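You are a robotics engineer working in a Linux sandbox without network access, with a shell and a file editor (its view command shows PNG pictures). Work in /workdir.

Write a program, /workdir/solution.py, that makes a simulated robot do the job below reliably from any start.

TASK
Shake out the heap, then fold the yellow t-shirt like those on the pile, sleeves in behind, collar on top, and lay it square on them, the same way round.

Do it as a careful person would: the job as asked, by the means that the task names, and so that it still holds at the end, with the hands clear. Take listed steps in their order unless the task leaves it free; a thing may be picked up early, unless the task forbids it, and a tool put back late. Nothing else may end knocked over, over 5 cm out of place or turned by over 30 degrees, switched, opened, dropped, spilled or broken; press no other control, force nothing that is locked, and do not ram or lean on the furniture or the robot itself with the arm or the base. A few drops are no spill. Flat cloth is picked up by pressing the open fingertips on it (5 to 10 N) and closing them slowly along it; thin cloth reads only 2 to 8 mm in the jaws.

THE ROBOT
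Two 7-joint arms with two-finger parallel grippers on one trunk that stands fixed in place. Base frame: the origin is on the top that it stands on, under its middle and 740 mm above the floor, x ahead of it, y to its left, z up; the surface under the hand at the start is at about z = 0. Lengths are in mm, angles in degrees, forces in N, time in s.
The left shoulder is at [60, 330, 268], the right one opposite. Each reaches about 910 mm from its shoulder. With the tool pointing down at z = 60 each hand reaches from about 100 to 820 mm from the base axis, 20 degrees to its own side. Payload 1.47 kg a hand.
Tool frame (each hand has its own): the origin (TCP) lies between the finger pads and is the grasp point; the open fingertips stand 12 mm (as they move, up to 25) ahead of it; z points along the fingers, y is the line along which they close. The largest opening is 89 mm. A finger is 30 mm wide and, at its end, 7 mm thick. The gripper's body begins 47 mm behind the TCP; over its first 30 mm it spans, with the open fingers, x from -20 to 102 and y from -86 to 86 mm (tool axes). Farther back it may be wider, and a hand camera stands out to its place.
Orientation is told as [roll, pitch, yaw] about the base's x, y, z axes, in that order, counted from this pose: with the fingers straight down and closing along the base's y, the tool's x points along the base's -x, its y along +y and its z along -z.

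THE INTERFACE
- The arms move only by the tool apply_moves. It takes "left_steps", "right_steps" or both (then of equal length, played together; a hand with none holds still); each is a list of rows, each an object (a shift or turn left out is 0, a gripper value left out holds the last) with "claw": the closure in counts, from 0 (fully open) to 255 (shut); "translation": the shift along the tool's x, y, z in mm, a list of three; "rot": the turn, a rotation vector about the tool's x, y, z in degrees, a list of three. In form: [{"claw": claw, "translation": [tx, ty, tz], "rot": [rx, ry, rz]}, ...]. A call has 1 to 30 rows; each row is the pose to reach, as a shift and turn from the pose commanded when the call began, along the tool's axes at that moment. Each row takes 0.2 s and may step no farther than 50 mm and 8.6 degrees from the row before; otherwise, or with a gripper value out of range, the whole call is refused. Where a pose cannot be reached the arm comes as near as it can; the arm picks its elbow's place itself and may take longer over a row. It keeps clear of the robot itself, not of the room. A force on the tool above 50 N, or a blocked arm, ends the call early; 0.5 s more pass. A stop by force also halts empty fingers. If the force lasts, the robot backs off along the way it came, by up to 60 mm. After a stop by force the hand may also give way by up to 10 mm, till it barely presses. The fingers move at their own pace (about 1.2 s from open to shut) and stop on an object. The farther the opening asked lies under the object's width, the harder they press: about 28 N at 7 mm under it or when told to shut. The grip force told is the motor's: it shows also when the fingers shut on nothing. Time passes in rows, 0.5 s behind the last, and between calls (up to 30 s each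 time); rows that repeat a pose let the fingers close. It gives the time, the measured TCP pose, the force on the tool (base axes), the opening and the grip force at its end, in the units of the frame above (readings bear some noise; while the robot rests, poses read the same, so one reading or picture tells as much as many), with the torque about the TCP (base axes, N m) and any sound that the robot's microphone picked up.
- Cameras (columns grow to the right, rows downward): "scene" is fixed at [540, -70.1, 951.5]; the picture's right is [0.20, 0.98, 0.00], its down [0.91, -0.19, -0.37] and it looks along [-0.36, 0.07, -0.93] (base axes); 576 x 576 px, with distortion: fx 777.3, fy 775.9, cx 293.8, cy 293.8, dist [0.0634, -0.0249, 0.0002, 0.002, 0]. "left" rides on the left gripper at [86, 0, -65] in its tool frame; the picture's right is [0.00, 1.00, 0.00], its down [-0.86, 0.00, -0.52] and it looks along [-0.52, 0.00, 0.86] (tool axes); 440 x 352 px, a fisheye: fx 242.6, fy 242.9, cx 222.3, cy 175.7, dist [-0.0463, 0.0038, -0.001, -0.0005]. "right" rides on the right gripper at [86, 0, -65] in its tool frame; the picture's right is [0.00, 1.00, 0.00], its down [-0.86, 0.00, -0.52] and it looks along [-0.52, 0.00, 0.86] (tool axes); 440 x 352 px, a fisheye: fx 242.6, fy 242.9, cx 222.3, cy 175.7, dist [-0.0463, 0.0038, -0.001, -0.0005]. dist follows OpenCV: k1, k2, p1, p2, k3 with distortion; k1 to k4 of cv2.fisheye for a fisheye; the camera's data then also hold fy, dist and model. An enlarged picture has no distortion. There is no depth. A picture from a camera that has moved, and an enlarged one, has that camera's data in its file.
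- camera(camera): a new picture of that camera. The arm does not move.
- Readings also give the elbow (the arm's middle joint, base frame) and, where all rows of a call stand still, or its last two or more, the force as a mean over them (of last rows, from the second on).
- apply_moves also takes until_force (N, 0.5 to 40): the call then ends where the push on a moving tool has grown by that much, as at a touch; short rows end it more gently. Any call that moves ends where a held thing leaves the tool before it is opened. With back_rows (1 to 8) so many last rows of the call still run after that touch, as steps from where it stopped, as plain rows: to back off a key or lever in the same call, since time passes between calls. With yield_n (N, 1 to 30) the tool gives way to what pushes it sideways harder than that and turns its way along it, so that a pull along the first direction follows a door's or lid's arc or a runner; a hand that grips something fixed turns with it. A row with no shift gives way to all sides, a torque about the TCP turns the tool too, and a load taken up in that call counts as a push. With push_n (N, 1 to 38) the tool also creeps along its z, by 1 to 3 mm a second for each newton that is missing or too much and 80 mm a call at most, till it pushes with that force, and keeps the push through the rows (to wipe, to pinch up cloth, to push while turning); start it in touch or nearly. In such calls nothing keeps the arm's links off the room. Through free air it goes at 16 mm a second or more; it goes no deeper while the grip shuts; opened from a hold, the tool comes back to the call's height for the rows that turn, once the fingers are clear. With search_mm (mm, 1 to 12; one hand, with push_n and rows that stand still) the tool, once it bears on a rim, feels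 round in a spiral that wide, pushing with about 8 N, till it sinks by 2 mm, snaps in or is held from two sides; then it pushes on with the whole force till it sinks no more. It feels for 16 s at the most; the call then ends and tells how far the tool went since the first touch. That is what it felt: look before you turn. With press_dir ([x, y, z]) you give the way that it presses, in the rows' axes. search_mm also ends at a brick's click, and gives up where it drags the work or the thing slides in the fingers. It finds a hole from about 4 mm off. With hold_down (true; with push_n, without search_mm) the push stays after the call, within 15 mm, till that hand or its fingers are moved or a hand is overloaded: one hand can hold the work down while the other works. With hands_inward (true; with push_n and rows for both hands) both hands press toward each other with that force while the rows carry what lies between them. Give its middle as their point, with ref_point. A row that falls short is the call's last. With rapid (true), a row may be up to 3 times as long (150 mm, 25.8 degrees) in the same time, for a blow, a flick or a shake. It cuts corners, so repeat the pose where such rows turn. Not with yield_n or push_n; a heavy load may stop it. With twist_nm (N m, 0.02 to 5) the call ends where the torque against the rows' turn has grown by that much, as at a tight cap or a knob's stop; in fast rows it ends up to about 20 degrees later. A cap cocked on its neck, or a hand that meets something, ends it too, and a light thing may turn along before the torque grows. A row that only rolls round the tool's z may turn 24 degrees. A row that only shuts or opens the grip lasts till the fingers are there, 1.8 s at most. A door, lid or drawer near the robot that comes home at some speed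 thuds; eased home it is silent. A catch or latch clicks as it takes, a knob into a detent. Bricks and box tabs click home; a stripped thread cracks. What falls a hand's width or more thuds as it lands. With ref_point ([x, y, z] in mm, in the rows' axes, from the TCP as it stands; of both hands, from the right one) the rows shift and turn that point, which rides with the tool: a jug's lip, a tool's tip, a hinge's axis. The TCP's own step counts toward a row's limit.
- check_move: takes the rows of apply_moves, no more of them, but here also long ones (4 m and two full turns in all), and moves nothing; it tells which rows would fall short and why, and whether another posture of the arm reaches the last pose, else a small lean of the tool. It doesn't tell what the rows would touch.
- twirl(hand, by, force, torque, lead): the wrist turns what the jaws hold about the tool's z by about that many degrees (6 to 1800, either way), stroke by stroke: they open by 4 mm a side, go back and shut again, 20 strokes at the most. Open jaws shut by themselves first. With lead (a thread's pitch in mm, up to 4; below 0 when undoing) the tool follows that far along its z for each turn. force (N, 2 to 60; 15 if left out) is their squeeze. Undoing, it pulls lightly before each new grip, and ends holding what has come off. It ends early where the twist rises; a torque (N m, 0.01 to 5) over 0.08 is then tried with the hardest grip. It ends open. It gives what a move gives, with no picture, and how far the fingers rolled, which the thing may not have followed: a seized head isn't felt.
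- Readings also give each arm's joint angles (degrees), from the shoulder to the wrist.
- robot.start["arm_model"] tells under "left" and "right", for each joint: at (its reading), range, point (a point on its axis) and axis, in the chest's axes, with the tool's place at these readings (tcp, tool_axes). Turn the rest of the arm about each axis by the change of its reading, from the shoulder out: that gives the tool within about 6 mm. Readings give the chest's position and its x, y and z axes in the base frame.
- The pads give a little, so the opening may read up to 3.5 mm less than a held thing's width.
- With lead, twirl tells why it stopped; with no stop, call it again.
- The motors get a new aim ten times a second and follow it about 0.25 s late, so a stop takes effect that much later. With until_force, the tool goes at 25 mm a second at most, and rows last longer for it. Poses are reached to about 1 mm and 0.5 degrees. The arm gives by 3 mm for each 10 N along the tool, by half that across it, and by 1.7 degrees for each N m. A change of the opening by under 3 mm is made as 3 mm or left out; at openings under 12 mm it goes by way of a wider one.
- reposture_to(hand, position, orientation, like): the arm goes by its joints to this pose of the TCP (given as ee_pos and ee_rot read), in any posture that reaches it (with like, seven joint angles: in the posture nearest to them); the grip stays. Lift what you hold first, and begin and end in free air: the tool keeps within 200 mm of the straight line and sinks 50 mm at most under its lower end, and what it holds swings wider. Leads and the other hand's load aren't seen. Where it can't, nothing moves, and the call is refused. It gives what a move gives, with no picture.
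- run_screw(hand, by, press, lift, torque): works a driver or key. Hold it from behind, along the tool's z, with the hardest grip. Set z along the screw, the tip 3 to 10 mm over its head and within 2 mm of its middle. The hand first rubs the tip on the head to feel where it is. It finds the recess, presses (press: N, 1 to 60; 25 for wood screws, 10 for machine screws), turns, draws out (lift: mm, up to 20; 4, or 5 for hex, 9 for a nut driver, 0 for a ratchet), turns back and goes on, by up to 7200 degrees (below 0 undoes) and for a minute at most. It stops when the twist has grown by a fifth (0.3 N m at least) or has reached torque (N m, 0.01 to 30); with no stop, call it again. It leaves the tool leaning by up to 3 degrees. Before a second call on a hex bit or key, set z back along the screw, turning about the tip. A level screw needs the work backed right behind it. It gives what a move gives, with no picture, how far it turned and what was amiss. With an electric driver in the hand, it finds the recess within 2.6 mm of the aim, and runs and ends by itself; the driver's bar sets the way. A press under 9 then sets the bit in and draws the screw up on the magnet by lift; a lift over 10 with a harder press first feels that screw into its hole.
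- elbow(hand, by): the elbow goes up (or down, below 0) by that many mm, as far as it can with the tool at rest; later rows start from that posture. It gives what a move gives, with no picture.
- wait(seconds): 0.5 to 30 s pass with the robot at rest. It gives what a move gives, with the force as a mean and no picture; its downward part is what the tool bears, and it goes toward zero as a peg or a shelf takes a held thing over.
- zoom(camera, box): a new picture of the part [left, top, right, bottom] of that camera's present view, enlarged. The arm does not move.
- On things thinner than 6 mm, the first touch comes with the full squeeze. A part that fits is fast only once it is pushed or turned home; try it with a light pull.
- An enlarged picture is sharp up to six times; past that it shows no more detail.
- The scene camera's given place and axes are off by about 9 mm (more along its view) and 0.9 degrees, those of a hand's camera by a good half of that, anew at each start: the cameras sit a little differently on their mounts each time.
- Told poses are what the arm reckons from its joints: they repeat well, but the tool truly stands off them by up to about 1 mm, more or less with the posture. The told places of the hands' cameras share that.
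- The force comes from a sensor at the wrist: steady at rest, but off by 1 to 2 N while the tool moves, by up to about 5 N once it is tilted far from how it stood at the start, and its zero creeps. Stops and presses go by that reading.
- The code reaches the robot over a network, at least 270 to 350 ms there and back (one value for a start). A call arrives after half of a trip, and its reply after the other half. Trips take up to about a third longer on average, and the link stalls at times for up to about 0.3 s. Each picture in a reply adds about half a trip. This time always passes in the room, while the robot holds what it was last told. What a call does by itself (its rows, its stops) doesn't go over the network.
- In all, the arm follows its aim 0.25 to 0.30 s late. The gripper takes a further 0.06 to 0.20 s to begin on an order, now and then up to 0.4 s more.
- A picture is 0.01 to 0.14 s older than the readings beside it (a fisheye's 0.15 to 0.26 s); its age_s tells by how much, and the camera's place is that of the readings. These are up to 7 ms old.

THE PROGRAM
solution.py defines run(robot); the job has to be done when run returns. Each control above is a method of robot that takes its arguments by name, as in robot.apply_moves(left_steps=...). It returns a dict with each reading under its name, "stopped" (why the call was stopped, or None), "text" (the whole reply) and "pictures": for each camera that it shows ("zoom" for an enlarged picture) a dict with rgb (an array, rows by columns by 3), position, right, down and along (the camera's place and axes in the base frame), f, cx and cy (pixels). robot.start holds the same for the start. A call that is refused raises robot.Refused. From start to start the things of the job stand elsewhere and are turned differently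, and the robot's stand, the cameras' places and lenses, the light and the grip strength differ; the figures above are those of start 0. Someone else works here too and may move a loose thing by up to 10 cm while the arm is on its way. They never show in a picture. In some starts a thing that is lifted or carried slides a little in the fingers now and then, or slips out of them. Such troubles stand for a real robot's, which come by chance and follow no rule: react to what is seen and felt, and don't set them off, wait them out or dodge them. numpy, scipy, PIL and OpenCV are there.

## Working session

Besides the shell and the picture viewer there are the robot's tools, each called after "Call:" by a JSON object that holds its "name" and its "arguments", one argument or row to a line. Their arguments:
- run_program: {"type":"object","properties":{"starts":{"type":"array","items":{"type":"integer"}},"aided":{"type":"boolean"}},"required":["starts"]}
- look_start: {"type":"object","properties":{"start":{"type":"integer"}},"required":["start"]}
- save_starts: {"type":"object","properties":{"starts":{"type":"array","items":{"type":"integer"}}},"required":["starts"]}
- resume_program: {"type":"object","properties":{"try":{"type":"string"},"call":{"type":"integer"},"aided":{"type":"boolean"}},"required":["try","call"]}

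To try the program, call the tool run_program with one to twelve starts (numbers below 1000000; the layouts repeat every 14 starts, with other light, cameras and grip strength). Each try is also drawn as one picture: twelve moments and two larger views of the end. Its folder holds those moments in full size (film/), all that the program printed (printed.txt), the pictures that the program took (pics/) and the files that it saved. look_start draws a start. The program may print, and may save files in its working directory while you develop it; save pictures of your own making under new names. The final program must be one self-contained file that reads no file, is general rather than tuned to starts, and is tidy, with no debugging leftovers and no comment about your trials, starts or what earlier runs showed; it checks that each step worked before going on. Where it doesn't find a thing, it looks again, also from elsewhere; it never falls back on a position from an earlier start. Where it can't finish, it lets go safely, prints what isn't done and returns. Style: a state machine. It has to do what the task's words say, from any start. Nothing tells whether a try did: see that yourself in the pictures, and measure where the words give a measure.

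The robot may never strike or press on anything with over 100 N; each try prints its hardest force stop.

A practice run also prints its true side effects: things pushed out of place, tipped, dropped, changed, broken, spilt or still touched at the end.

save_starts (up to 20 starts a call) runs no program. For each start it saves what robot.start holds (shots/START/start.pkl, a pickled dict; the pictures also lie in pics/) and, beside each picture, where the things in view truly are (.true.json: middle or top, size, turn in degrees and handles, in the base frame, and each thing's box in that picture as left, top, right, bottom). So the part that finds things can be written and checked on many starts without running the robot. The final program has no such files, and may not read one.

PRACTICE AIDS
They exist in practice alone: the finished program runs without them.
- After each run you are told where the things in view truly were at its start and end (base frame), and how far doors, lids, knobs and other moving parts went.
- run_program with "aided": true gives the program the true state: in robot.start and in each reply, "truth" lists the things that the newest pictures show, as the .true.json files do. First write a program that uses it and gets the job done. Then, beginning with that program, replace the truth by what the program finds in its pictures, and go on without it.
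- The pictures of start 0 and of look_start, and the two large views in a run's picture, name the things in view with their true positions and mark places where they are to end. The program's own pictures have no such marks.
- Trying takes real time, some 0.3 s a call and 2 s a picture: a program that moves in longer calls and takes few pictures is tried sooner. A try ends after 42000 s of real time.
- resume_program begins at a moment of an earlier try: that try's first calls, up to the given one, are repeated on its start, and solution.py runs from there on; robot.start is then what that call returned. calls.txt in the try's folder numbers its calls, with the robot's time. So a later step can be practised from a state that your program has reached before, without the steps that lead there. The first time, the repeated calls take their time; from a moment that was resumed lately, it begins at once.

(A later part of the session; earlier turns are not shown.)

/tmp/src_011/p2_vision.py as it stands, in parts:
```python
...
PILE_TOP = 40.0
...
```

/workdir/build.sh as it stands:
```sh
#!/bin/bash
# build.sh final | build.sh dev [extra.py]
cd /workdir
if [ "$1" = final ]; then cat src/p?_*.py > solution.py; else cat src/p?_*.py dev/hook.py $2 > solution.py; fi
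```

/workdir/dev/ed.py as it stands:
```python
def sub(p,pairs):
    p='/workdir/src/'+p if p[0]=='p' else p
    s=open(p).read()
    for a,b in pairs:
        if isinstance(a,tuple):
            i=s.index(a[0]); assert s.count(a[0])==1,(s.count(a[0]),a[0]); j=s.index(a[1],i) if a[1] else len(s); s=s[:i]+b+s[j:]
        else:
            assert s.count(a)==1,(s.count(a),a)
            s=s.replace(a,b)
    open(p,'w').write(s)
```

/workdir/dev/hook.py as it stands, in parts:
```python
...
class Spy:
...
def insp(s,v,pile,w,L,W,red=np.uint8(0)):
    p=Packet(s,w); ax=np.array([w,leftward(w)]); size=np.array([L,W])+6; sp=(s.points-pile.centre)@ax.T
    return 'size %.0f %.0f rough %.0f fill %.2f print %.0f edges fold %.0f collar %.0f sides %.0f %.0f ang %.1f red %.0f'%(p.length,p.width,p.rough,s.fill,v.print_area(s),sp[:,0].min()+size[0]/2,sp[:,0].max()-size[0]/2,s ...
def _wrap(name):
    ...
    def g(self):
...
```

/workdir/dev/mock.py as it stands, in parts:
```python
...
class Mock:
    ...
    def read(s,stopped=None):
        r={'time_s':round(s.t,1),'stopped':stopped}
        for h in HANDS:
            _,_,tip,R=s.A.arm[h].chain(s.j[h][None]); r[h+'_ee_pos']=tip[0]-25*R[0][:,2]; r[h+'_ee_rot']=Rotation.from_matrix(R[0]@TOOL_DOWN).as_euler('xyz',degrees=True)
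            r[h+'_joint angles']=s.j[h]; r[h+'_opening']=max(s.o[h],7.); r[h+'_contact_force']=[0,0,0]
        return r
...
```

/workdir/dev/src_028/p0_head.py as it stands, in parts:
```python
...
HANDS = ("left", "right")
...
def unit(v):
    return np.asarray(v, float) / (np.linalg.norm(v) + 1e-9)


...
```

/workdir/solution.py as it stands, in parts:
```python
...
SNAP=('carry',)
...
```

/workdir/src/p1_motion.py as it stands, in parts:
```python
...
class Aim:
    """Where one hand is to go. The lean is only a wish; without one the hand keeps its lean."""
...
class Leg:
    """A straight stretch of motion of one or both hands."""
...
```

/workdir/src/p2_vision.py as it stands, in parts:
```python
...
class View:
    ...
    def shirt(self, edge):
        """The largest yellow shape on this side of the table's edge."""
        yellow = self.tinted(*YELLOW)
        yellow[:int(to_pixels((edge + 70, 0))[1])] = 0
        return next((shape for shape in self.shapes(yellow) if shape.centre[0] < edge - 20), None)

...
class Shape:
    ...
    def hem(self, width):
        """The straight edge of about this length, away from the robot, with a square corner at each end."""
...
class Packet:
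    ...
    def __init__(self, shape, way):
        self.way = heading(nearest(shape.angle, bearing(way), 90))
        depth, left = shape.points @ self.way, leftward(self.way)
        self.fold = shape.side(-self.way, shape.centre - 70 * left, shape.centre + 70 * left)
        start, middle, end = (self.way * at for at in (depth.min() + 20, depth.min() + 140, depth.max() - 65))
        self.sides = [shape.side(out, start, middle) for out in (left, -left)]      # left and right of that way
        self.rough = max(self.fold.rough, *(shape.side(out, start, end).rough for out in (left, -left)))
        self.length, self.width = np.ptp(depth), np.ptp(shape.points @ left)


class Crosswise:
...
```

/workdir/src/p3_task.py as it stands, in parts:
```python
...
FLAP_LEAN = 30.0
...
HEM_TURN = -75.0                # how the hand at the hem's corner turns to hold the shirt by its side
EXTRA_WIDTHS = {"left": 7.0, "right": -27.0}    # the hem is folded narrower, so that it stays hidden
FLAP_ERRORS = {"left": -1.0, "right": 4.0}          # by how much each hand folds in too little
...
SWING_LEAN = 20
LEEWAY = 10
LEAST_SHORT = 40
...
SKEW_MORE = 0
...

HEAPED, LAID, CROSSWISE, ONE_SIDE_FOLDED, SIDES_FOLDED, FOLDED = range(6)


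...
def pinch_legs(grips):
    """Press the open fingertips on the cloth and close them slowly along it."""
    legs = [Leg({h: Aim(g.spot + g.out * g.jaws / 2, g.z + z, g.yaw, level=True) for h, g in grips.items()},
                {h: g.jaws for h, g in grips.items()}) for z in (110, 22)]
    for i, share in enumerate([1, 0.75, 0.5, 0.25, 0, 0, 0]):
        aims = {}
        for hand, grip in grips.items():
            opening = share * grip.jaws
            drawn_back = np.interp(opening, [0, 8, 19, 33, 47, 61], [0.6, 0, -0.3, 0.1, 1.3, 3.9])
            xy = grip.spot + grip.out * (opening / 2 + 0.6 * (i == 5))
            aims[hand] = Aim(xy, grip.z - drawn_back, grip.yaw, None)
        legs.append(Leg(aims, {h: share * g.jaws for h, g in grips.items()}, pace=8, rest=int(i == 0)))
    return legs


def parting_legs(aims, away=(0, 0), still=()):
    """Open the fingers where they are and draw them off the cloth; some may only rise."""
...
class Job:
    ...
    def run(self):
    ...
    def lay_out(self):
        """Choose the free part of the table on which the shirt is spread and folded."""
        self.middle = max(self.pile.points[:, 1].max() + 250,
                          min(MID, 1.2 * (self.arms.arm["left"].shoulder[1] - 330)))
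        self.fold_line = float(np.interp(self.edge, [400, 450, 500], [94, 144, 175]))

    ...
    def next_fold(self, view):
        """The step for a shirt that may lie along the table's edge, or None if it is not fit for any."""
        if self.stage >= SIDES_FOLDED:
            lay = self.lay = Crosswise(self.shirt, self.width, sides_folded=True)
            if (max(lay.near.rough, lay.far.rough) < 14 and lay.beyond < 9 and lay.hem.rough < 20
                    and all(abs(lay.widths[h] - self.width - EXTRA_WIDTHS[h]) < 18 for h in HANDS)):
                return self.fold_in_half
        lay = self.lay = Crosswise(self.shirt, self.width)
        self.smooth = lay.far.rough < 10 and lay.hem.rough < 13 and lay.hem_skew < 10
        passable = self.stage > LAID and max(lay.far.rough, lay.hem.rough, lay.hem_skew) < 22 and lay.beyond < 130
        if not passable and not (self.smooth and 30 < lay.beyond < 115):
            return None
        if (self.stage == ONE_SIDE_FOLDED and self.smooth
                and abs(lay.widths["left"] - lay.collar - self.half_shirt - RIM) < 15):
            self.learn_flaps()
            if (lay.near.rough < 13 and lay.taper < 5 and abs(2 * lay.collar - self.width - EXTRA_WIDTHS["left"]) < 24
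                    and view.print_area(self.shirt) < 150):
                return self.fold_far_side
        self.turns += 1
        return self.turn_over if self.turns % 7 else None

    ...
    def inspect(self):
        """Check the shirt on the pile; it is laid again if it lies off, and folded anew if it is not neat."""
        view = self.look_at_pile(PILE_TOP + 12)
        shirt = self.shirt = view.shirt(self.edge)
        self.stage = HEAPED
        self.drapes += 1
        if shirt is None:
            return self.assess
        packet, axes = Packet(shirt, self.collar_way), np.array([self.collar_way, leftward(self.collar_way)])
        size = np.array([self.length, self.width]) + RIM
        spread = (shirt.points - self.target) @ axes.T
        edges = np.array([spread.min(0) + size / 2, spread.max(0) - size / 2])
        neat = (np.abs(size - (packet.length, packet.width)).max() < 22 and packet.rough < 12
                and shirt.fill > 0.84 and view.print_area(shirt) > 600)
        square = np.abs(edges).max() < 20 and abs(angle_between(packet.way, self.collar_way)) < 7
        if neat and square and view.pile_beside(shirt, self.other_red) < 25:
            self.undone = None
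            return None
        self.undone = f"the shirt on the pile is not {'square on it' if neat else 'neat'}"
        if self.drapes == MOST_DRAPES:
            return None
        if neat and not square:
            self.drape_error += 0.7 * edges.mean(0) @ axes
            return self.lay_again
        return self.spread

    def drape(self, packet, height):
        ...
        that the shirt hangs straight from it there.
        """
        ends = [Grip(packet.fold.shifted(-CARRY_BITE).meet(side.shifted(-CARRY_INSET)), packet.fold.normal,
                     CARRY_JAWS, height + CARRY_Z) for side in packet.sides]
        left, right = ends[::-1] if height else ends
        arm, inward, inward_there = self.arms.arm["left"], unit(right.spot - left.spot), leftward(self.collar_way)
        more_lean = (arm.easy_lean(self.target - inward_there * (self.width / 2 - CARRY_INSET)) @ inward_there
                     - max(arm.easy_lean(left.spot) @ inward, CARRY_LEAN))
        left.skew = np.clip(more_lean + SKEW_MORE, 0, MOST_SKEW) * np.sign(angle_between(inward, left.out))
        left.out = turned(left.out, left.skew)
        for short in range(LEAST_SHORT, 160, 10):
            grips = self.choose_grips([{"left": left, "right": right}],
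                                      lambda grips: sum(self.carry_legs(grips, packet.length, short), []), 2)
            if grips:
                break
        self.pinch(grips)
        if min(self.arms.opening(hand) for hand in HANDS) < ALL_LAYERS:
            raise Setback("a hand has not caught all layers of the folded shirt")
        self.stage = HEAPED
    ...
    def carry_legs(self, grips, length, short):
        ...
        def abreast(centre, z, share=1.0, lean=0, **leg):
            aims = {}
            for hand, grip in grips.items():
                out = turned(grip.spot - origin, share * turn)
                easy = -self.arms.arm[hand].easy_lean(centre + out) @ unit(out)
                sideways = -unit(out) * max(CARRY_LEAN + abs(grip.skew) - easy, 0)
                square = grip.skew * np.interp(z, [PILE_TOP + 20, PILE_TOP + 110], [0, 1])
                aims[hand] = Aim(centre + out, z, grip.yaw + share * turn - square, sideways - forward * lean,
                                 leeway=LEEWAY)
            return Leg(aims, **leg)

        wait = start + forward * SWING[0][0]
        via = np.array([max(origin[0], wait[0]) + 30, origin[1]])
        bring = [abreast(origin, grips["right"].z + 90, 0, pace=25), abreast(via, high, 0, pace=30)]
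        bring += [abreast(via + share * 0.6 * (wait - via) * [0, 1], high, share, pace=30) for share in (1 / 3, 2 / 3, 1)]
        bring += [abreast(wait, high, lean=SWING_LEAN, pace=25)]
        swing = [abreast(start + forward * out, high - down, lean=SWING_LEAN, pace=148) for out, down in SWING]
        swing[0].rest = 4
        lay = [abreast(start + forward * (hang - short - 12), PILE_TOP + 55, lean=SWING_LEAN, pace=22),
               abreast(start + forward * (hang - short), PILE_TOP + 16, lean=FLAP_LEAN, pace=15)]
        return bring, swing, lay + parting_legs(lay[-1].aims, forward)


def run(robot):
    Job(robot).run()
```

View /tmp/m0.png

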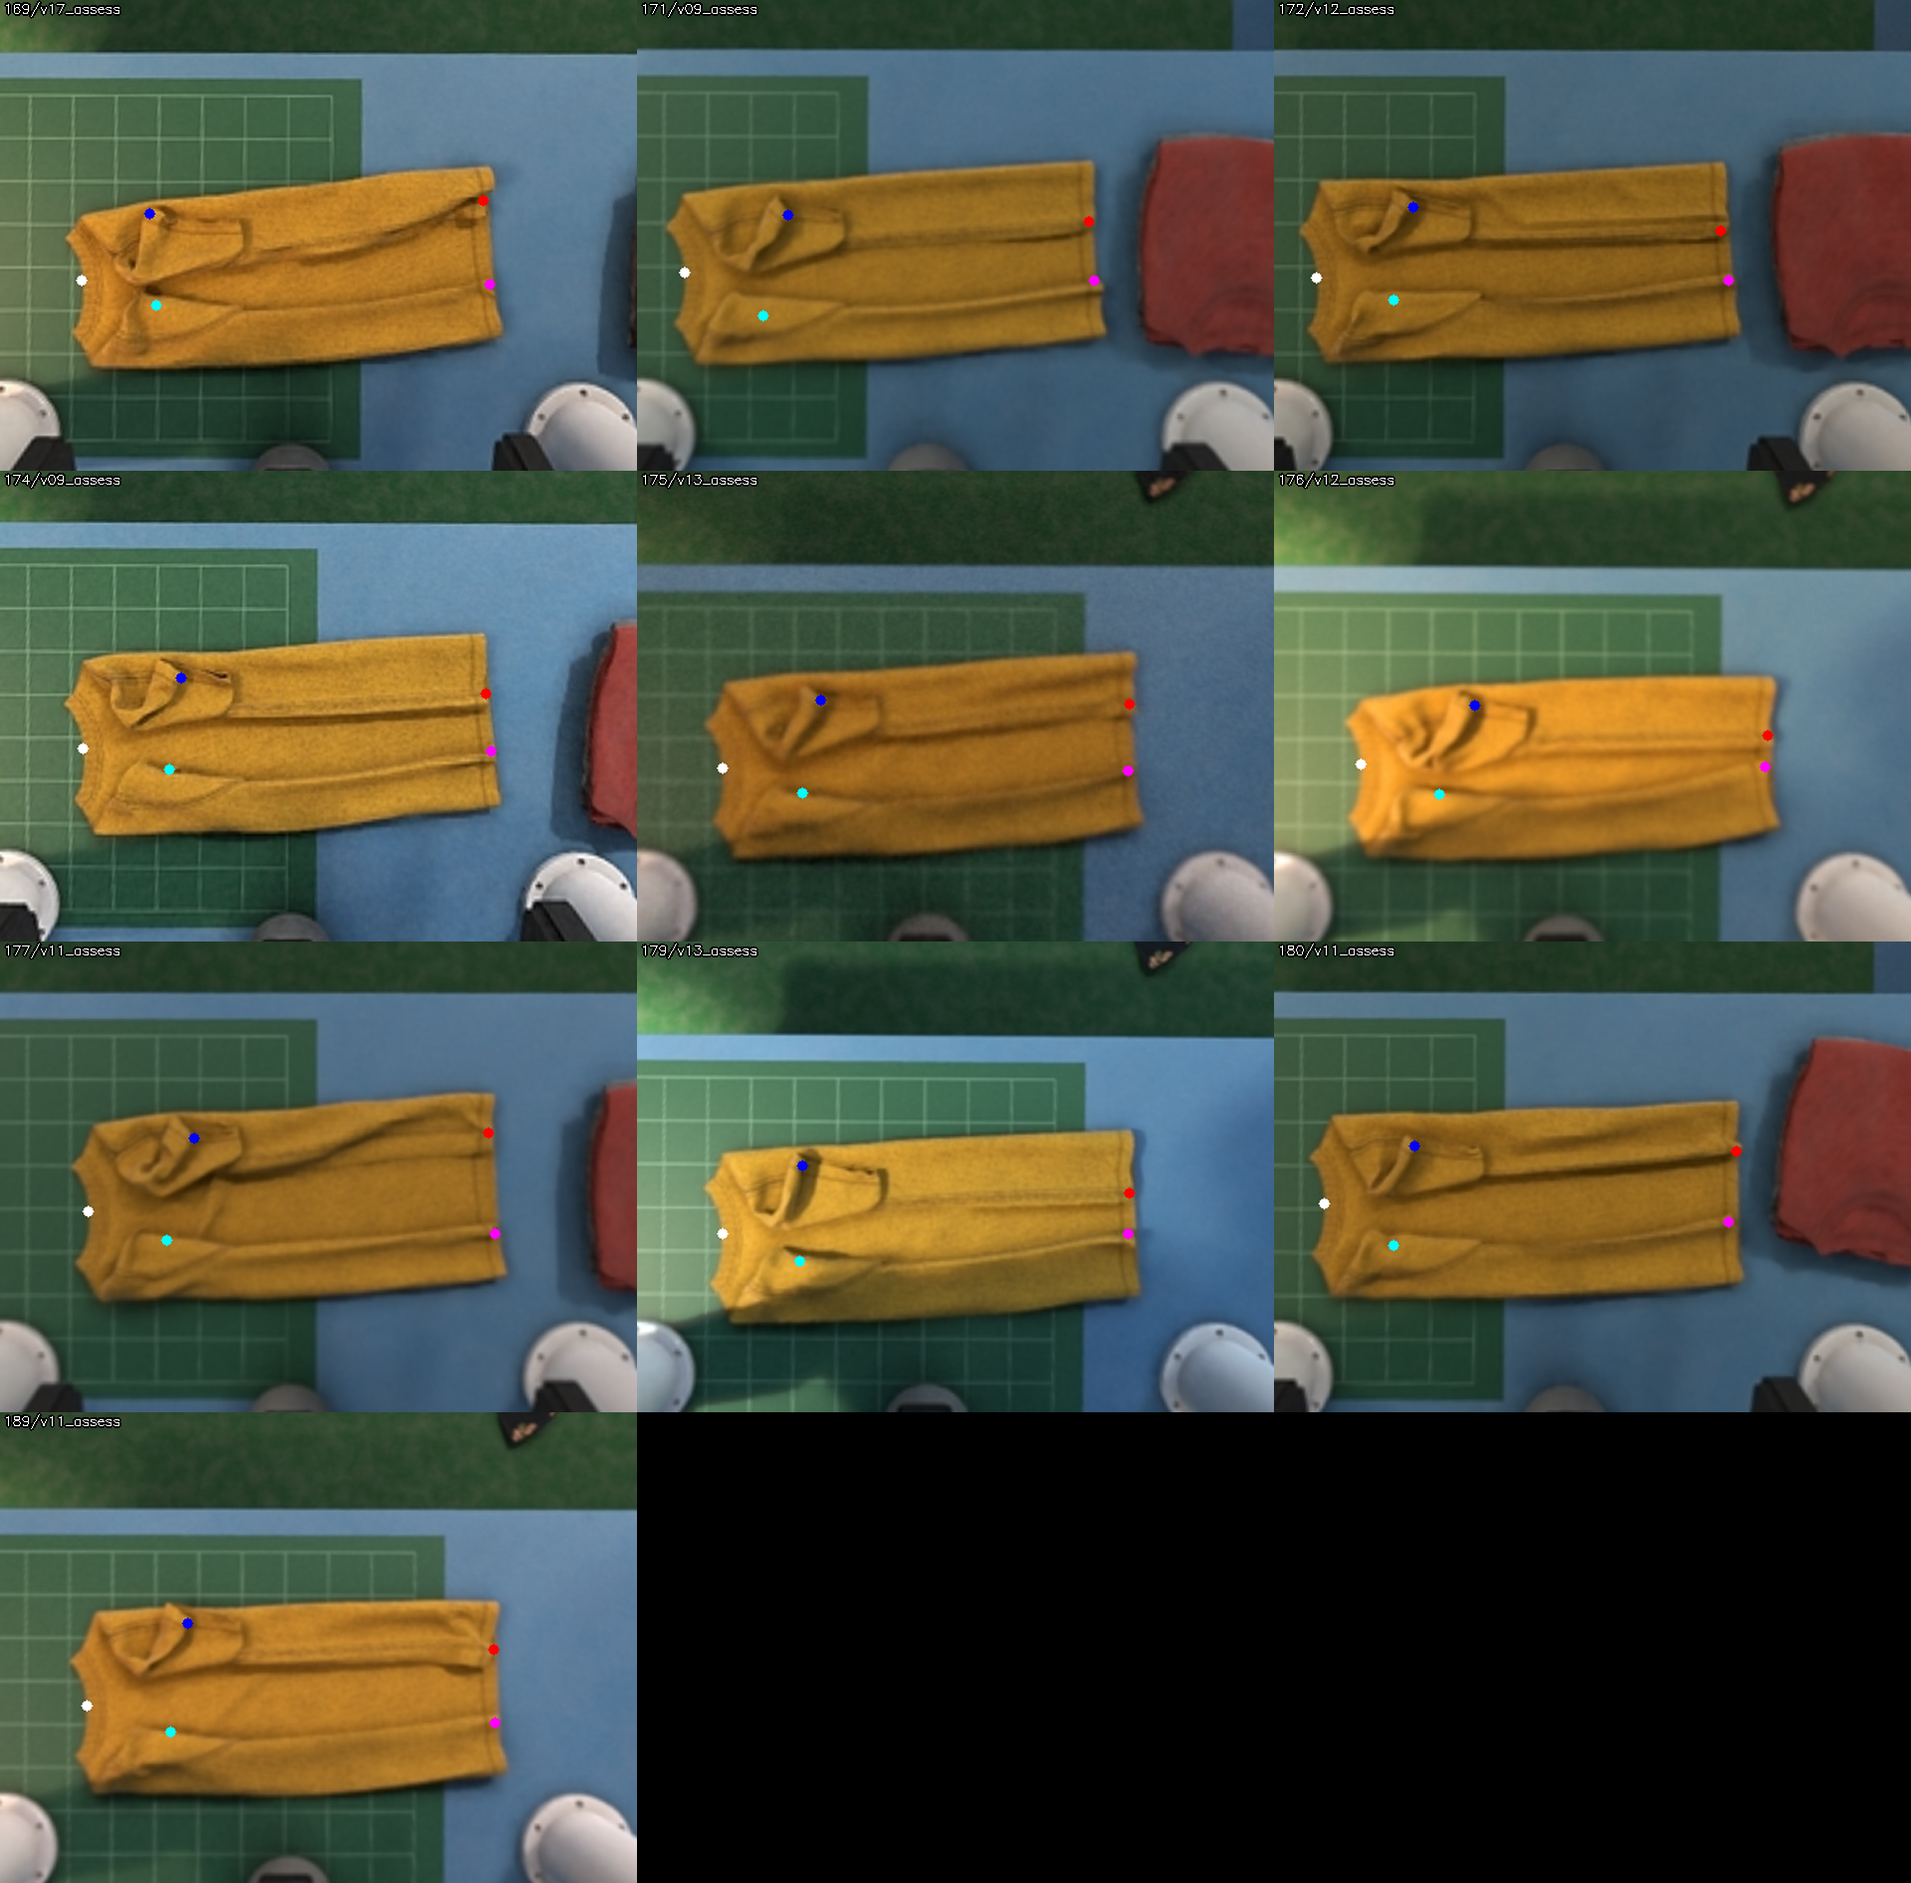

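```bash
cd /workdir && cat > /tmp/e.py <<'EOF'
exec(open('/workdir/dev/ed.py').read())
sub('p3_task.py',[
(('EXTRA_WIDTHS = {"left": 7.0','\nHEAPED, LAID'),'''
# While the sides are folded, the left hand works at the shoulders and the right one at the hem.
EXTRA_WIDTHS = {"left": 14.0, "right": -17.0}           # the hem is folded narrower, so that it stays hidden
GOOD_WIDTHS = {"left": (-13, 28), "right": (-36, 6)}    # by how much each end may be wider than the pile
FLAP_ERRORS = {"left": -1.0, "right": 4.0}              # by how much each hand folds in too little
TWISTED_ERRORS = {"left": 24.0, "right": -36.0}         # and with some of the hem wound round the fingers

CARRY_INSET = 32.0              # how far inside its sides the folded shirt is held
CARRY_BITE = 40.0               # and how far from its fold
CARRY_JAWS = 64.0
CARRY_Z = 3.5                   # height of the fingertips on all its layers
ALL_LAYERS = 4.8                # the least opening of a hand that holds them
CARRY_LEAN = 14.0               # how far the hands lean apart to have room
MOST_SKEW = 40.0
PULL = 15.0                     # how far the collar is drawn back over the pile, which smooths the shirt
SWING = ((150, 0), (0, 0), (12, 15), (30, 70), (45, 110))   # the hands' way: back from its turn, and down
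PAT_SPOTS = np.array([(-92, -55), (-92, 55), (20, 55), (20, -55)])  # from the middle: to the collar, and aside
MOST_DRAPES = 5
MOST_STEPS = 120
'''),
("all(abs(lay.widths[h] - self.width - EXTRA_WIDTHS[h]) < 18 for h in HANDS)","all(low < lay.widths[h] - self.width < high for h, (low, high) in GOOD_WIDTHS.items())"),
("range(LEAST_SHORT, 160, 10)","range(40, 160, 10)"),
("np.clip(more_lean + SKEW_MORE, 0, MOST_SKEW)","np.clip(more_lean, 0, MOST_SKEW)"),
('''                aims[hand] = Aim(centre + out, z, grip.yaw + share * turn - square, sideways - forward * lean,
                                 leeway=LEEWAY)
''','''                yaw = grip.yaw + share * turn - square
                aims[hand] = Aim(centre + out, z, yaw, sideways - forward * lean, leeway=10)
'''),
(("        bring += [abreast(wait, high, lean=SWING_LEAN","\n\ndef run(robot)"),'''        bring += [abreast(wait, high, lean=20, pace=25)]
        swing = [abreast(start + forward * back, high - down, lean=20, pace=90) for back, down in SWING]
        swing[0].rest = 4
        lay = [abreast(start + forward * (hang - short - 12), PILE_TOP + 55, lean=20, pace=22),
               abreast(start + forward * (hang - short), PILE_TOP + 16, lean=FLAP_LEAN, pace=15)]
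        return bring, swing, lay + parting_legs(lay[-1].aims, forward)
'''),
("packet.rough < 12\n                and shirt.fill","packet.rough < 12\n                and abs(packet.flare) < 22 and shirt.fill"),
])
sub('p2_vision.py',[
("        self.length, self.width = np.ptp(depth), np.ptp(shape.points @ left)\n","""        self.length, self.width = np.ptp(depth), np.ptp(shape.points @ left)
        self.flare = self.width - np.ptp(shape.points[depth < depth.min() + 70] @ left)     # past the fold's ends
"""),
])
sub('p3_task.py',[("abs(packet.flare) < 22","packet.flare < 20")])
sub('/workdir/dev/hook.py',[("rough %.0f fill %.2f print %.0f edges","rough %.0f flare %.0f fill %.2f print %.0f edges"),("p.rough,s.fill","p.rough,p.flare,s.fill")])
EOF
python3 /tmp/e.py; ./build.sh dev; python3 dev/res.py runs/028_start1{71,72,74,75,77,79,80,89} runs/029* runs/03[034]*; DX=-22 H=3 N=20 dev/m2.sh 7,0 4,8
```

```text
028_start171 size 254 225 rough 4 flare 14 fill 0.90 print 1778 edges fold 2 collar 2 sides 2 3 ang 1.8 red 3 true box [5. 4.] [-14.  -6.] top 78 hemsep 137 neck [-12. 121.]
028_start172 size 238 215 rough 4 flare 17 fill 0.90 print 1656 edges fold 6 collar -4 sides 4 1 ang 0.5 red 3 true box [14.  2.] [ -3. -11.] top 78 hemsep 99 neck [ 11. 113.]
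028_start172 size 240 226 rough 5 flare 25 fill 0.87 print 1634 edges fold 12 collar 6 sides -6 0 ang -1.6 red 3 true box [7. 6.] [-3. -5.] top 74 hemsep 99 neck [  9. 117.]
028_start174 size 242 201 rough 4 flare 4 fill 0.90 print 1732 edges fold 3 collar -2 sides 9 -3 ang -3.1 red 3 true box [10.  2.] [-12. -11.] top 80 hemsep 106 neck [ -8. 111.]
028_start175 size 257 222 rough 9 flare 15 fill 0.86 print 1874 edges fold -1 collar -3 sides 5 13 ang -4.7 red 3 true box [-4.  8.] [-17.   6.] top 89 hemsep 175 neck [ -2. 121.]
028_start175 size 254 221 rough 12 flare 17 fill 0.88 print 1852 edges fold 0 collar 4 sides 8 11 ang -1.8 red 3 true box [0. 9.] [-12.  -9.] top 88 hemsep 167 neck [ -6. 124.]
028_start177 size 249 218 rough 4 flare 1 fill 0.90 print 1768 edges fold 5 collar 5 sides 6 4 ang -0.3 red 3 true box [17. -3.] [ -5. -13.] top 82 hemsep 144 neck [ -9. 114.]
028_start179 size 259 214 rough 38 flare 11 fill 0.83 print 1840 edges fold 4 collar 2 sides 4 15 ang -5.4 red 167 true box [-22.  13.] [-1. 13.] top 82 hemsep 144 neck [  5. 120.]
028_start180 size 245 231 rough 6 flare 15 fill 0.89 print 1748 edges fold 5 collar -2 sides -3 8 ang -1.8 red 3 true box [1. 0.] [  1. -15.] top 81 hemsep 160 neck [ -6. 113.]
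028_start189 size 243 239 rough 10 flare 20 fill 0.83 print 1937 edges fold 2 collar -8 sides 1 21 ang -1.9 red 3 true box [-5. 18.] [-13. -23.] top 89 hemsep 213 neck [-1. 97.]
029_start175 size 240 233 rough 14 flare 23 fill 0.86 print 1802 edges fold 3 collar -8 sides 6 17 ang 0.0 red 3 true box [5. 7.] [-14. -15.] top 88 hemsep 159 neck [ -1. 110.]
030_start174 size 240 199 rough 4 flare 1 fill 0.90 print 1735 edges fold 7 collar -1 sides 11 -6 ang -2.2 red 3 true box [10.  3.] [-11. -11.] top 81 hemsep 89 neck [-16. 109.]
030_start174 size 245 200 rough 4 flare 3 fill 0.91 print 1690 edges fold 2 collar -1 sides 13 -6 ang -1.1 red 3 true box [10. -3.] [-18. -11.] top 76 hemsep 88 neck [-16. 110.]
033_start175 size 245 219 rough 5 flare 9 fill 0.90 print 1829 edges fold -0 collar -5 sides -1 -5 ang -0.8 red 3 true box [7. 8.] [-11.  -2.] top 90 hemsep 113 neck [  4. 120.]
034_start174 size 245 194 rough 4 flare 2 fill 0.91 print 1757 edges fold 0 collar -2 sides 13 -3 ang -3.3 red 6 true box [14. -1.] [-11. -13.] top 78 hemsep 100 neck [ -4. 112.]
7 cpu 0 sim 8 survey | NameError: name MID is not defined
     {survey: [99, 99, 99, 14, 1]}
0 cpu 0 sim 8 survey | NameError: name MID is not defined
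     {survey: [99, 99, 11, 15, 10]}
4 cpu 0 sim 8 survey | NameError: name MID is not defined
     {survey: [99, 99, 38, 14, 5]}
8 cpu 0 sim 8 survey | NameError: name MID is not defined
     {survey: [99, 99, 99, 14, 3]}
L7
NameError: name 'MID' is not defined
L0
NameError: name 'MID' is not defined
L4
NameError: name 'MID' is not defined
L8
NameError: name 'MID' is not defined
```

```bash
cd /workdir && sed -i 's/min(MID, 1.2/min(-25, 1.2/; s/packet.flare < 20/packet.flare < 16/' src/p3_task.py && ./build.sh dev; DX=-22 H=3 N=20 dev/m2.sh 7,0 4,8; cat > dev/x35.py <<'EOF'
TIME_LIMIT=430; SNAP=('carry','lay_again'); REDO=True; MOST_DRAPES=2
_insp=Job.inspect
def inspect(self):
    r=_insp(self); globals()['TIME_LIMIT']=0
    return r
Job.inspect=inspect
EOF
./build.sh dev dev/x35.py; python3 -m pyflakes solution.py 2>&1 | head; rm -rf dev/src_035; cp -r src dev/src_035
```

```text
7 cpu 59 sim 268 survey spread shake_out take_edge shake_out take_slee lay_and_f turn_over lay_and_f fold_far_ fold_in_h carry short 50  pat inspect let_go | Not done: the folded shirt is not on the pile.
     {survey: [99, 99, 26, 14, 14], assess: [22, 47, 18, 18, 32], spread: [9, 31, 22, 27, 14], shake_ou: [99, 39, 13, 22, 41], take_edg: [99, 45, 45, 13, 0], take_sle: [16, 40, 68, 35, 5], lay_and_: [95, 37, 19, 30, 43], turn_ove: [99, 45, 45, 12, 0], fold_far: [86, 45, 20, 22, 22], fold_in_: [7, 25, 16, 31, 25], carry: [3, 18, 11, 61, 24], pat: [45, 64, 11, 38, 7], inspect: [99, 99, 31, 0, 7]}
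0 cpu 58 sim 263 survey spread shake_out take_edge shake_out take_slee lay_and_f turn_over lay_and_f fold_far_ fold_in_h carry short 40  pat inspect let_go | Not done: the folded shirt is not on the pile.
     {survey: [99, 41, 11, 16, 14], assess: [11, 4, 18, 61, 21], spread: [85, 22, 21, 25, 15], shake_ou: [96, 28, 19, 23, 23], take_edg: [99, 18, 32, 19, 11], take_sle: [6, 46, 18, 14, 23], lay_and_: [99, 15, 18, 33, 29], turn_ove: [99, 14, 45, 23, 7], fold_far: [99, 17, 18, 33, 22], fold_in_: [-6, 18, -11, 51, 28], carry: [14, 17, 10, 44, 24], pat: [53, 68, 20, 19, 11], inspect: [99, 84, 19, 3, 11]}
4 cpu 52 sim 233 survey spread shake_out take_edge shake_out take_slee lay_and_f turn_over lay_and_f fold_far_ fold_in_h carry short 40  pat inspect let_go | Not done: the folded shirt is not on the pile.
     {survey: [99, 99, 28, 14, 14], assess: [13, 20, 22, 34, 23], spread: [99, 44, 31, 14, 6], shake_ou: [99, 19, 15, 40, 15], take_edg: [99, 45, 45, 13, 0], take_sle: [13, 38, 19, 14, 0], lay_and_: [99, 17, 39, 35, 29], turn_ove: [99, 45, 45, 12, 0], fold_far: [99, 45, 38, 15, 24], fold_in_: [13, 23, 38, 22, 29], carry: [14, 17, 11, 42, 40], pat: [42, 99, 24, 17, 15], inspect: [99, 99, 21, 0, 10]}
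8 cpu 56 sim 250 survey spread shake_out take_edge shake_out take_slee lay_and_f turn_over lay_and_f fold_far_ fold_in_h carry short 40  pat inspect let_go | Not done: the folded shirt is not on the pile.
     {survey: [99, 99, 23, 14, 14], assess: [12, 41, 26, 16, 29], spread: [53, 44, 20, 22, 14], shake_ou: [99, 26, 17, 20, 40], take_edg: [99, 45, 45, 13, 0], take_sle: [14, 40, 40, 35, 5], lay_and_: [96, 37, 19, 30, 43], turn_ove: [99, 45, 45, 12, 0], fold_far: [87, 45, 22, 22, 22], fold_in_: [14, 28, 33, 20, 31], carry: [4, 11, 17, 60, 24], pat: [35, 20, 24, 52, 7], inspect: [99, 99, 57, 0, 7]}
L7
   ?? best between -1 (1,18) leg 14 L[306, 232, 50, -8, -30, 180] R[160, 232, 50, -8, 2, 360]
   ?? best between 17 (20,2) leg 0 L[160, -219, 111, -16, 0, 180] R[306, -219, 111, -36, 0, 180]
   ?? best between 6 (12,2) leg 19 L[114, -502, 172, -41, -46, 98] R[134, -645, 172, -22, 11, 98]
L0
   ?? best between -8 (22,17) leg 0 L[276, -255, 193, -8, -32, 247] R[190, -282, 140, -16, 0, 180]
   ?? best between -14 (21,17) leg 0 L[276, -255, 193, -24, -24, 112] R[190, -282, 140, -16, 0, 180]
   ?? best right miss 8 (0,0) leg 0 L[256, -206, 275, -8, -32, 135] R[145, -282, 118, -24, 0, 180]
L4
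   ?? best between 12 (18,22) leg 14 L[191, 287, 50, -20, -45, 180] R[334, 287, 50, -20, 4, 180]
   ?? best left own 3 (18,1) leg 14 L[191, 287, 50, -28, -5, 0] R[334, 287, 50, -20, 4, 180]
L8
   ?? best between -7 (21,1) leg 0 L[164, -309, 110, -9, -39, 77] R[423, -637, 330, 0, 0, 180]
   ?? best between -7 (22,1) leg 0 L[164, -309, 110, -9, -39, 257] R[423, -637, 330, 0, 0, 180]
   ?? best right own -11 (22,1) leg 0 L[423, 345, 330, 0, 0, 180] R[164, -309, 110, -12, -55, 257]
python3.13: No module named pyflakes
```

```bash
cd /workdir && grep -A40 "== fold_far" /tmp/mock/log0.txt | cut -c1-200 | head -70
```

```text
== fold_far_side
   grips {'l': ([398.0, -9.0], 180, 0), 'r': ([332.0, -346.0], 90, 0)} u 41
   #69 t=176.1 [38] apply l [291, 279, 26] F[0, 0, 0] o7.0 r [479, -10, 25] F[0, 0, 0] o7.0  
      plan worst 17 now 29 elbow err 4 0 lean [-12.   0. 180.] [-0.  0. 90.]
   #70 t=181.3 [39] apply l [175, 168, 143] F[0, 0, 0] o40.39529411764706 r [401, -79, 142] F[0, 0, 0] o40.39529411764706  
      plan worst 24 now 24 elbow err 1 1 lean [ 10.  12. 103.] [ 0.  0. 90.]
== assess
   #71 t=184.6 [39] apply l [258, 37, 467] F[0, 0, 0] o88.8 r [641, -118, 356] F[0, 0, 0] o88.8  
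      plan worst 30 now 73 elbow err 1 1 lean [ 15.   0. 180.] [  8.  -0. 180.]
   #72 pic v11_assess None
   shape 4 94279 [ 185.2 -129.2] [214.5 472.5] fill 0.93 print 0 [0.27, 0.28, 0.34, 0.34]
   cross w 197 215 len 472 hemskew 0.1 taper 2.5 rough 2/1/1 beyond 2 ang 0.2 near 78 collar 108 line 98 errs [-6, 3]
== fold_in_half
   ?? best right joint 3 (7,174) leg 10 L[256, -138, 176, -8, -8, 180] R[112, -139, 175, -24, 24, 0]
   ?? best padded 22 (10,6) leg 0 L[113, -361, 111, 32, 0, 0] R[257, -360, 111, -16, 0, 0]
   ?? best right joint 3 (7,174) leg 10 L[256, -138, 176, -8, -8, 180] R[112, -139, 175, -24, 24, 0]
   ?? best padded 22 (10,6) leg 0 L[113, -361, 111, 32, 0, 0] R[257, -360, 111, -16, 0, 0]
   ?? best right joint -32 (7,183) leg 11 L[256, 6, 138, 1, 7, 180] R[112, 6, 137, 0, 25, 0]
   ?? best padded 22 (10,6) leg 0 L[113, -361, 111, 32, 0, 0] R[257, -360, 111, -16, 0, 0]
   ?? best right wall -4 (5,0) leg 11 L[256, 6, 138, 1, 6, 180] R[112, 6, 137, -8, 32, 0]
   ?? best padded 22 (10,6) leg 0 L[113, -361, 111, 32, 0, 0] R[257, -360, 111, -16, 0, 0]
   grips {'l': ([257.0, -339.0], 0, 0), 'r': ([113.0, -340.0], 180, 0)} 
   #73 t=189.7 [54] apply l [395, -41, 212] F[0, 0, 0] o42.484705882352934 r [413, -166, 185] F[0, 0, 0] o42.484705882352934  
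   LOW fold_in_half [  0. 192.  27.] between 0 (18,17) leg 0 L[250, -329, 166, 0, 0, 0] R[154, -388, 147, 0, 0, 0]
   LOW fold_in_half [ -6. 181.  22.] between -6 (18,17) leg 0 L[252, -335, 156, 0, 0, 0] R[145, -383, 141, 0, 0, 0]
   LOW fold_in_half [ -5. 175.  18.] between -5 (18,17) leg 0 L[253, -341, 146, 0, 0, 0] R[137, -377, 134, 0, 0, 0]
   LOW fold_in_half [ -3. 173.  15.] between -3 (18,15) leg 0 L[254, -348, 137, 0, 0, 0] R[129, -372, 128, 0, 0, 0]
   LOW fold_in_half [  1. 163.  14.] between 1 (18,15) leg 0 L[256, -354, 127, 0, 0, 0] R[121, -366, 121, 0, 0, 0]
   #74 t=194.4 [54] apply l [433, -47, 27] F[0, 0, 0] o7.0 r [325, -156, 27] F[0, 0, 0] o7.0  
      plan worst -7 now 17 elbow err 11 3 lean [-40.  -0.   0.] [-16.  -0. 180.]
   LOW fold_in_half [ 12. 162.  -7.] right wall -7 (5,0) leg 0 L[257, -271, 125, 0, 0, 0] R[113, -271, 122, 0, 0, 0]
   LOW fold_in_half [  7. 167. -11.] right wall -11 (5,0) leg 0 L[257, -260, 130, 0, 0, 0] R[113, -260, 127, 0, 0, 0]
   LOW fold_in_half [  8. 172. -12.] right wall -12 (5,0) leg 0 L[257, -248, 135, 0, 0, 0] R[113, -248, 132, 0, 0, 0]
   LOW fold_in_half [ 14. 176.  -8.] right wall -8 (5,0) leg 0 L[257, -236, 140, 0, 0, 0] R[112, -236, 137, 0, 0, 0]
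   LOW fold_in_half [ 17. 181.   1.] right wall 1 (5,0) leg 0 L[257, -225, 145, 0, 0, 0] R[112, -225, 142, 0, 0, 0]
   #75 t=198.6 [54] apply l [255, 125, 190] F[0, 0, 0] o7.0 r [141, 26, 188] F[0, 0, 0] o7.0  
   #76 t=202.7 [54] apply l [153, 220, 150] F[0, 0, 0] o40.39529411764706 r [37, 126, 155] F[0, 0, 0] o40.39529411764706  
      plan worst 3 now 19 elbow err 3 2 lean [-19.  40.   0.] [ -8.   0. 180.]
== assess
   #77 t=208.9 [55] apply l [210, 497, 357] F[0, 0, 0] o88.8 r [37, 126, 155] F[0, 0, 0] o88.8  
   #78 t=215.0 [55] apply l [258, 37, 467] F[0, 0, 0] o88.8 r [641, -118, 356] F[0, 0, 0] o88.8  
```

```bash
cd /workdir && ./build.sh dev; DX=-22 N=18 python3 dev/mock.py 0 NWHY=8 >/dev/null; grep -A26 "== fold_in" /tmp/mock/log0.txt | cut -c1-200
```

```text
== fold_in_half
   ?? best right joint 3 (7,174) leg 10 L[256, -138, 176, -8, -8, 180] R[112, -139, 175, -24, 24, 0]
   ?? best padded 22 (10,6) leg 0 L[113, -361, 111, 32, 0, 0] R[257, -360, 111, -16, 0, 0]
   ?? best between 16 (18,18) leg 0 L[113, -361, 111, 32, 0, 180] R[257, -360, 111, -16, 0, 0]
   ?? best padded 18 (11,9) leg 0 L[113, -361, 111, 28, 0, 0] R[257, -360, 111, -16, 0, 180]
   ?? best between 9 (23,18) leg 0 L[257, -360, 111, -36, 0, 0] R[113, -361, 111, -20, 0, 180]
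   ?? best right wall 13 (5,0) leg 0 L[257, -360, 111, -40, 0, 0] R[113, -361, 111, -20, 0, 0]
   ?? best padded 20 (10,6) leg 0 L[113, -361, 111, 28, 0, 180] R[257, -360, 111, -20, 0, 180]
   ?? best between 8 (23,18) leg 0 L[257, -360, 111, -32, 0, 180] R[113, -361, 111, -20, 0, 180]
   ?? best right joint 3 (7,174) leg 10 L[256, -138, 176, -8, -8, 180] R[112, -139, 175, -24, 24, 0]
   ?? best padded 22 (10,6) leg 0 L[113, -361, 111, 32, 0, 0] R[257, -360, 111, -16, 0, 0]
   ?? best between 16 (18,18) leg 0 L[113, -361, 111, 32, 0, 180] R[257, -360, 111, -16, 0, 0]
   ?? best padded 18 (11,9) leg 0 L[113, -361, 111, 28, 0, 0] R[257, -360, 111, -16, 0, 180]
   ?? best between 9 (23,18) leg 0 L[257, -360, 111, -36, 0, 0] R[113, -361, 111, -20, 0, 180]
   ?? best right wall 13 (5,0) leg 0 L[257, -360, 111, -40, 0, 0] R[113, -361, 111, -20, 0, 0]
   ?? best padded 20 (10,6) leg 0 L[113, -361, 111, 28, 0, 180] R[257, -360, 111, -20, 0, 180]
   ?? best between 8 (23,18) leg 0 L[257, -360, 111, -32, 0, 180] R[113, -361, 111, -20, 0, 180]
   ?? best right joint -32 (7,183) leg 11 L[256, 6, 138, 1, 7, 180] R[112, 6, 137, 0, 25, 0]
   ?? best padded 22 (10,6) leg 0 L[113, -361, 111, 32, 0, 0] R[257, -360, 111, -16, 0, 0]
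   ?? best between 16 (18,18) leg 0 L[113, -361, 111, 32, 0, 180] R[257, -360, 111, -16, 0, 0]
   ?? best padded 18 (11,9) leg 0 L[113, -361, 111, 28, 0, 0] R[257, -360, 111, -16, 0, 180]
   ?? best between 9 (23,18) leg 0 L[257, -360, 111, -36, 0, 0] R[113, -361, 111, -20, 0, 180]
   ?? best right wall 13 (5,0) leg 0 L[257, -360, 111, -40, 0, 0] R[113, -361, 111, -20, 0, 0]
   ?? best padded 20 (10,6) leg 0 L[113, -361, 111, 28, 0, 180] R[257, -360, 111, -20, 0, 180]
   ?? best between 8 (23,18) leg 0 L[257, -360, 111, -32, 0, 180] R[113, -361, 111, -20, 0, 180]
   ?? best right wall -4 (5,0) leg 11 L[256, 6, 138, 1, 6, 180] R[112, 6, 137, -8, 32, 0]
   ?? best padded 22 (10,6) leg 0 L[113, -361, 111, 32, 0, 0] R[257, -360, 111, -16, 0, 0]
```

```bash
cd /workdir && cat > /tmp/e.py <<'EOF'
exec(open('/workdir/dev/ed.py').read())
sub('p3_task.py',[
(("    legs = [Leg({h: Aim(g.spot + g.out * g.jaws / 2","    for i, share in enumerate([1, 0.75"),'''    starts = {hand: grip.spot + grip.out * grip.jaws / 2 for hand, grip in grips.items()}
    inner, outer = (pick(starts, key=lambda hand: np.linalg.norm(starts[hand])) for pick in (min, max))
    apart, stops = starts[outer] - starts[inner], [(starts, 110), (starts, 22)]
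    if 0 < np.linalg.norm(apart) < 200:     # so that they do not brush past each other, one comes from outside
        stops = [({**starts, outer: starts[inner] + 230 * unit(apart)}, 130), (starts, 70), (starts, 22)]
    legs = [Leg({h: Aim(places[h], g.z + z, g.yaw, level=True) for h, g in grips.items()},
                {h: g.jaws for h, g in grips.items()}) for places, z in stops]
'''),
])
EOF
python3 /tmp/e.py; ./build.sh dev; DX=-22 H=5 N=20 dev/m2.sh 7,0 4,8;  DX=-35 H=7 N=20 dev/m2.sh 0 11; DX=-10 H=7 N=20 dev/m2.sh 0 3
```

```text
7 cpu 47 sim 257 survey spread shake_out take_edge shake_out take_slee lay_and_f turn_over lay_and_f fold_far_ fold_in_h carry short 40  pat inspect let_go | Not done: the folded shirt is not on the pile.
     {survey: [99, 99, 26, 14, 14], assess: [13, 22, 18, 18, 32], spread: [9, 31, 22, 27, 14], shake_ou: [99, 39, 13, 22, 41], take_edg: [99, 45, 45, 13, 0], take_sle: [16, 40, 68, 35, 5], lay_and_: [95, 37, 19, 30, 43], turn_ove: [99, 45, 45, 12, 0], fold_far: [86, 45, 20, 22, 22], fold_in_: [16, 14, 33, 21, 28], carry: [10, 18, 11, 61, 24], pat: [48, 64, 17, 38, 7], inspect: [99, 99, 25, 0, 7]}
0 cpu 57 sim 258 survey spread shake_out take_edge shake_out take_slee lay_and_f turn_over lay_and_f fold_far_ fold_in_h carry short 40  pat inspect let_go | Not done: the folded shirt is not on the pile.
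     {survey: [99, 41, 11, 16, 14], assess: [17, 6, 18, 57, 21], spread: [85, 22, 21, 25, 15], shake_ou: [96, 28, 19, 23, 23], take_edg: [99, 18, 32, 19, 11], take_sle: [6, 46, 18, 14, 23], lay_and_: [99, 15, 18, 33, 29], turn_ove: [99, 14, 45, 23, 7], fold_far: [99, 17, 18, 33, 22], fold_in_: [12, 18, -11, 51, 28], carry: [14, 17, 10, 44, 24], pat: [53, 67, 18, 19, 11], inspect: [99, 84, 17, 3, 11]}
4 cpu 46 sim 245 survey spread shake_out take_edge shake_out take_slee lay_and_f turn_over lay_and_f fold_far_ fold_in_h carry short 40  pat inspect let_go | Not done: the folded shirt is not on the pile.
     {survey: [99, 99, 28, 14, 14], assess: [23, 22, 22, 34, 31], spread: [99, 44, 31, 14, 6], shake_ou: [99, 19, 15, 40, 15], take_edg: [99, 45, 45, 13, 0], take_sle: [13, 38, 19, 14, 0], lay_and_: [99, 17, 39, 35, 29], turn_ove: [99, 45, 45, 12, 0], fold_far: [99, 45, 38, 15, 24], fold_in_: [13, 30, 18, 38, 19], carry: [14, 15, 11, 42, 40], pat: [40, 99, 23, 18, 15], inspect: [99, 99, 21, 0, 10]}
8 cpu 50 sim 252 survey spread shake_out take_edge shake_out take_slee lay_and_f turn_over lay_and_f fold_far_ fold_in_h carry short 40  pat inspect let_go | Not done: the folded shirt is not on the pile.
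     {survey: [99, 99, 23, 14, 14], assess: [12, 21, 26, 17, 29], spread: [53, 44, 20, 22, 14], shake_ou: [99, 26, 17, 20, 40], take_edg: [99, 45, 45, 13, 0], take_sle: [14, 40, 40, 35, 5], lay_and_: [96, 37, 19, 30, 43], turn_ove: [99, 45, 45, 12, 0], fold_far: [87, 45, 22, 22, 22], fold_in_: [18, 13, 33, 21, 27], carry: [13, 11, 17, 59, 24], pat: [38, 23, 24, 52, 7], inspect: [99, 99, 45, 0, 7]}
L7
L0
   ?? best between -8 (22,17) leg 0 L[276, -255, 193, -8, -32, 247] R[190, -282, 140, -16, 0, 180]
   ?? best between -14 (21,17) leg 0 L[276, -255, 193, -24, -24, 112] R[190, -282, 140, -16, 0, 180]
   ?? best right miss 8 (0,0) leg 0 L[256, -206, 275, -8, -32, 135] R[145, -282, 118, -24, 0, 180]
   ?? best between 6 (23,18) leg 0 L[276, -255, 193, -16, -24, 247] R[145, -282, 118, -24, 0, 180]
   ?? best right miss 8 (0,0) leg 0 L[276, -255, 193, -16, -8, 247] R[110, -302, 100, -24, 0, 180]
L4
L8
   ?? best between -7 (21,1) leg 0 L[164, -309, 110, -9, -39, 77] R[423, -637, 330, 0, 0, 180]
   ?? best between -7 (22,1) leg 0 L[164, -309, 110, -9, -39, 257] R[423, -637, 330, 0, 0, 180]
   ?? best right own -11 (22,1) leg 0 L[423, 345, 330, 0, 0, 180] R[164, -309, 110, -12, -55, 257]
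   ?? best right own -11 (21,1) leg 0 L[423, 345, 330, 0, 0, 180] R[164, -309, 110, -12, -55, 77]
0 cpu 58 sim 262 survey spread shake_out take_edge shake_out take_slee lay_and_f turn_over lay_and_f fold_far_ fold_in_h carry short 40  pat inspect let_go | Not done: the folded shirt is not on the pile.
     {survey: [99, 41, 11, 16, 14], assess: [23, 26, 20, 15, 21], spread: [85, 22, 21, 25, 15], shake_ou: [96, 28, 19, 23, 23], take_edg: [99, 18, 32, 19, 11], take_sle: [6, 46, 18, 14, 23], lay_and_: [99, 15, 18, 33, 29], turn_ove: [99, 15, 45, 28, 7], fold_far: [99, 22, 12, 32, 22], fold_in_: [13, 14, 38, 27, 32], carry: [14, 21, 10, 44, 24], pat: [53, 68, 20, 19, 11], inspect: [99, 85, 19, 3, 11]}
11 cpu 47 sim 249 survey spread shake_out take_edge shake_out take_slee lay_and_f turn_over lay_and_f fold_far_ fold_in_h carry short 40  pat inspect let_go | Not done: the folded shirt is not on the pile.
     {survey: [99, 99, 26, 14, 14], assess: [16, 25, 28, 28, 29], spread: [14, 43, 21, 23, 14], shake_ou: [99, 31, 19, 20, 40], take_edg: [99, 45, 45, 13, 0], take_sle: [15, 40, 45, 35, 5], lay_and_: [95, 37, 19, 30, 43], turn_ove: [99, 45, 45, 12, 0], fold_far: [92, 39, 32, 22, 11], fold_in_: [14, 14, 33, 32, 27], carry: [6, 9, 17, 55, 31], pat: [39, 33, 26, 44, 7], inspect: [99, 99, 49, 0, 7]}
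L0
   ?? best between -8 (22,17) leg 0 L[276, -255, 193, -8, -32, 247] R[190, -282, 140, -16, 0, 180]
   ?? best between -14 (21,17) leg 0 L[276, -255, 193, -24, -24, 112] R[190, -282, 140, -16, 0, 180]
   ?? best right miss 8 (0,0) leg 0 L[256, -206, 275, -8, -32, 135] R[145, -282, 118, -24, 0, 180]
   ?? best between 6 (23,18) leg 0 L[276, -255, 193, -16, -24, 247] R[145, -282, 118, -24, 0, 180]
   ?? best right miss 8 (0,0) leg 0 L[276, -255, 193, -16, -8, 247] R[110, -302, 100, -24, 0, 180]
   ?? best between 5 (21,18) leg 0 L[297, -305, 110, 0, -52, 89] R[110, -302, 100, -24, 0, 180]
   ?? best right wall -3 (5,0) leg 11 L[244, -139, 175, -32, -8, 0] R[99, -139, 175, -24, 24, 0]
L11
0 cpu 56 sim 261 survey spread shake_out take_edge shake_out take_slee lay_and_f turn_over lay_and_f fold_far_ fold_in_h carry short 40  pat inspect let_go | Not done: the folded shirt is not on the pile.
     {survey: [99, 41, 11, 16, 14], assess: [19, 8, 20, 50, 21], spread: [85, 22, 21, 25, 15], shake_ou: [96, 28, 19, 23, 23], take_edg: [99, 18, 32, 19, 11], take_sle: [6, 46, 18, 14, 23], lay_and_: [99, 15, 18, 33, 29], turn_ove: [99, 21, 45, 23, 7], fold_far: [99, 20, 26, 33, 22], fold_in_: [12, 19, -3, 51, 28], carry: [15, 25, 10, 44, 24], pat: [54, 67, 18, 19, 11], inspect: [99, 84, 17, 3, 11]}
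3 cpu 44 sim 234 survey spread shake_out take_edge shake_out take_slee lay_and_f turn_over lay_and_f fold_far_ fold_in_h carry short 40  pat inspect let_go | Not done: the folded shirt is not on the pile.
     {survey: [99, 99, 25, 27, 14], assess: [14, 25, 23, 30, 22], spread: [99, 44, 27, 14, 7], shake_ou: [99, 21, 20, 38, 17], take_edg: [99, 45, 45, 13, 0], take_sle: [14, 38, 20, 14, 7], lay_and_: [99, 20, 39, 33, 30], turn_ove: [99, 45, 45, 12, 0], fold_far: [99, 45, 39, 14, 24], fold_in_: [9, 20, 38, 17, 29], carry: [13, 29, 9, 40, 46], pat: [54, 99, 25, 16, 11], inspect: [99, 99, 20, 0, 10]}
L0
   ?? best between -8 (22,17) leg 0 L[276, -255, 193, -8, -32, 247] R[190, -282, 140, -16, 0, 180]
   ?? best between -14 (21,17) leg 0 L[276, -255, 193, -24, -24, 112] R[190, -282, 140, -16, 0, 180]
   ?? best right miss 8 (0,0) leg 0 L[256, -206, 275, -8, -32, 135] R[145, -282, 118, -24, 0, 180]
   ?? best between 6 (23,18) leg 0 L[276, -255, 193, -16, -24, 247] R[145, -282, 118, -24, 0, 180]
   ?? best right miss 8 (0,0) leg 0 L[276, -255, 193, -16, -8, 247] R[110, -302, 100, -24, 0, 180]
   ?? best between 5 (21,18) leg 0 L[297, -305, 110, 0, -52, 89] R[110, -302, 100, -24, 0, 180]
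   ?? best left own -6 (21,1) leg 15 L[268, 92, 50, 3, 44, 0] R[123, 92, 50, 0, -6, 180]
L3
```

```bash
cd /workdir && ./build.sh dev dev/x35.py; rm -rf dev/src_035; cp -r src dev/src_035
```

```text
(no output)
```

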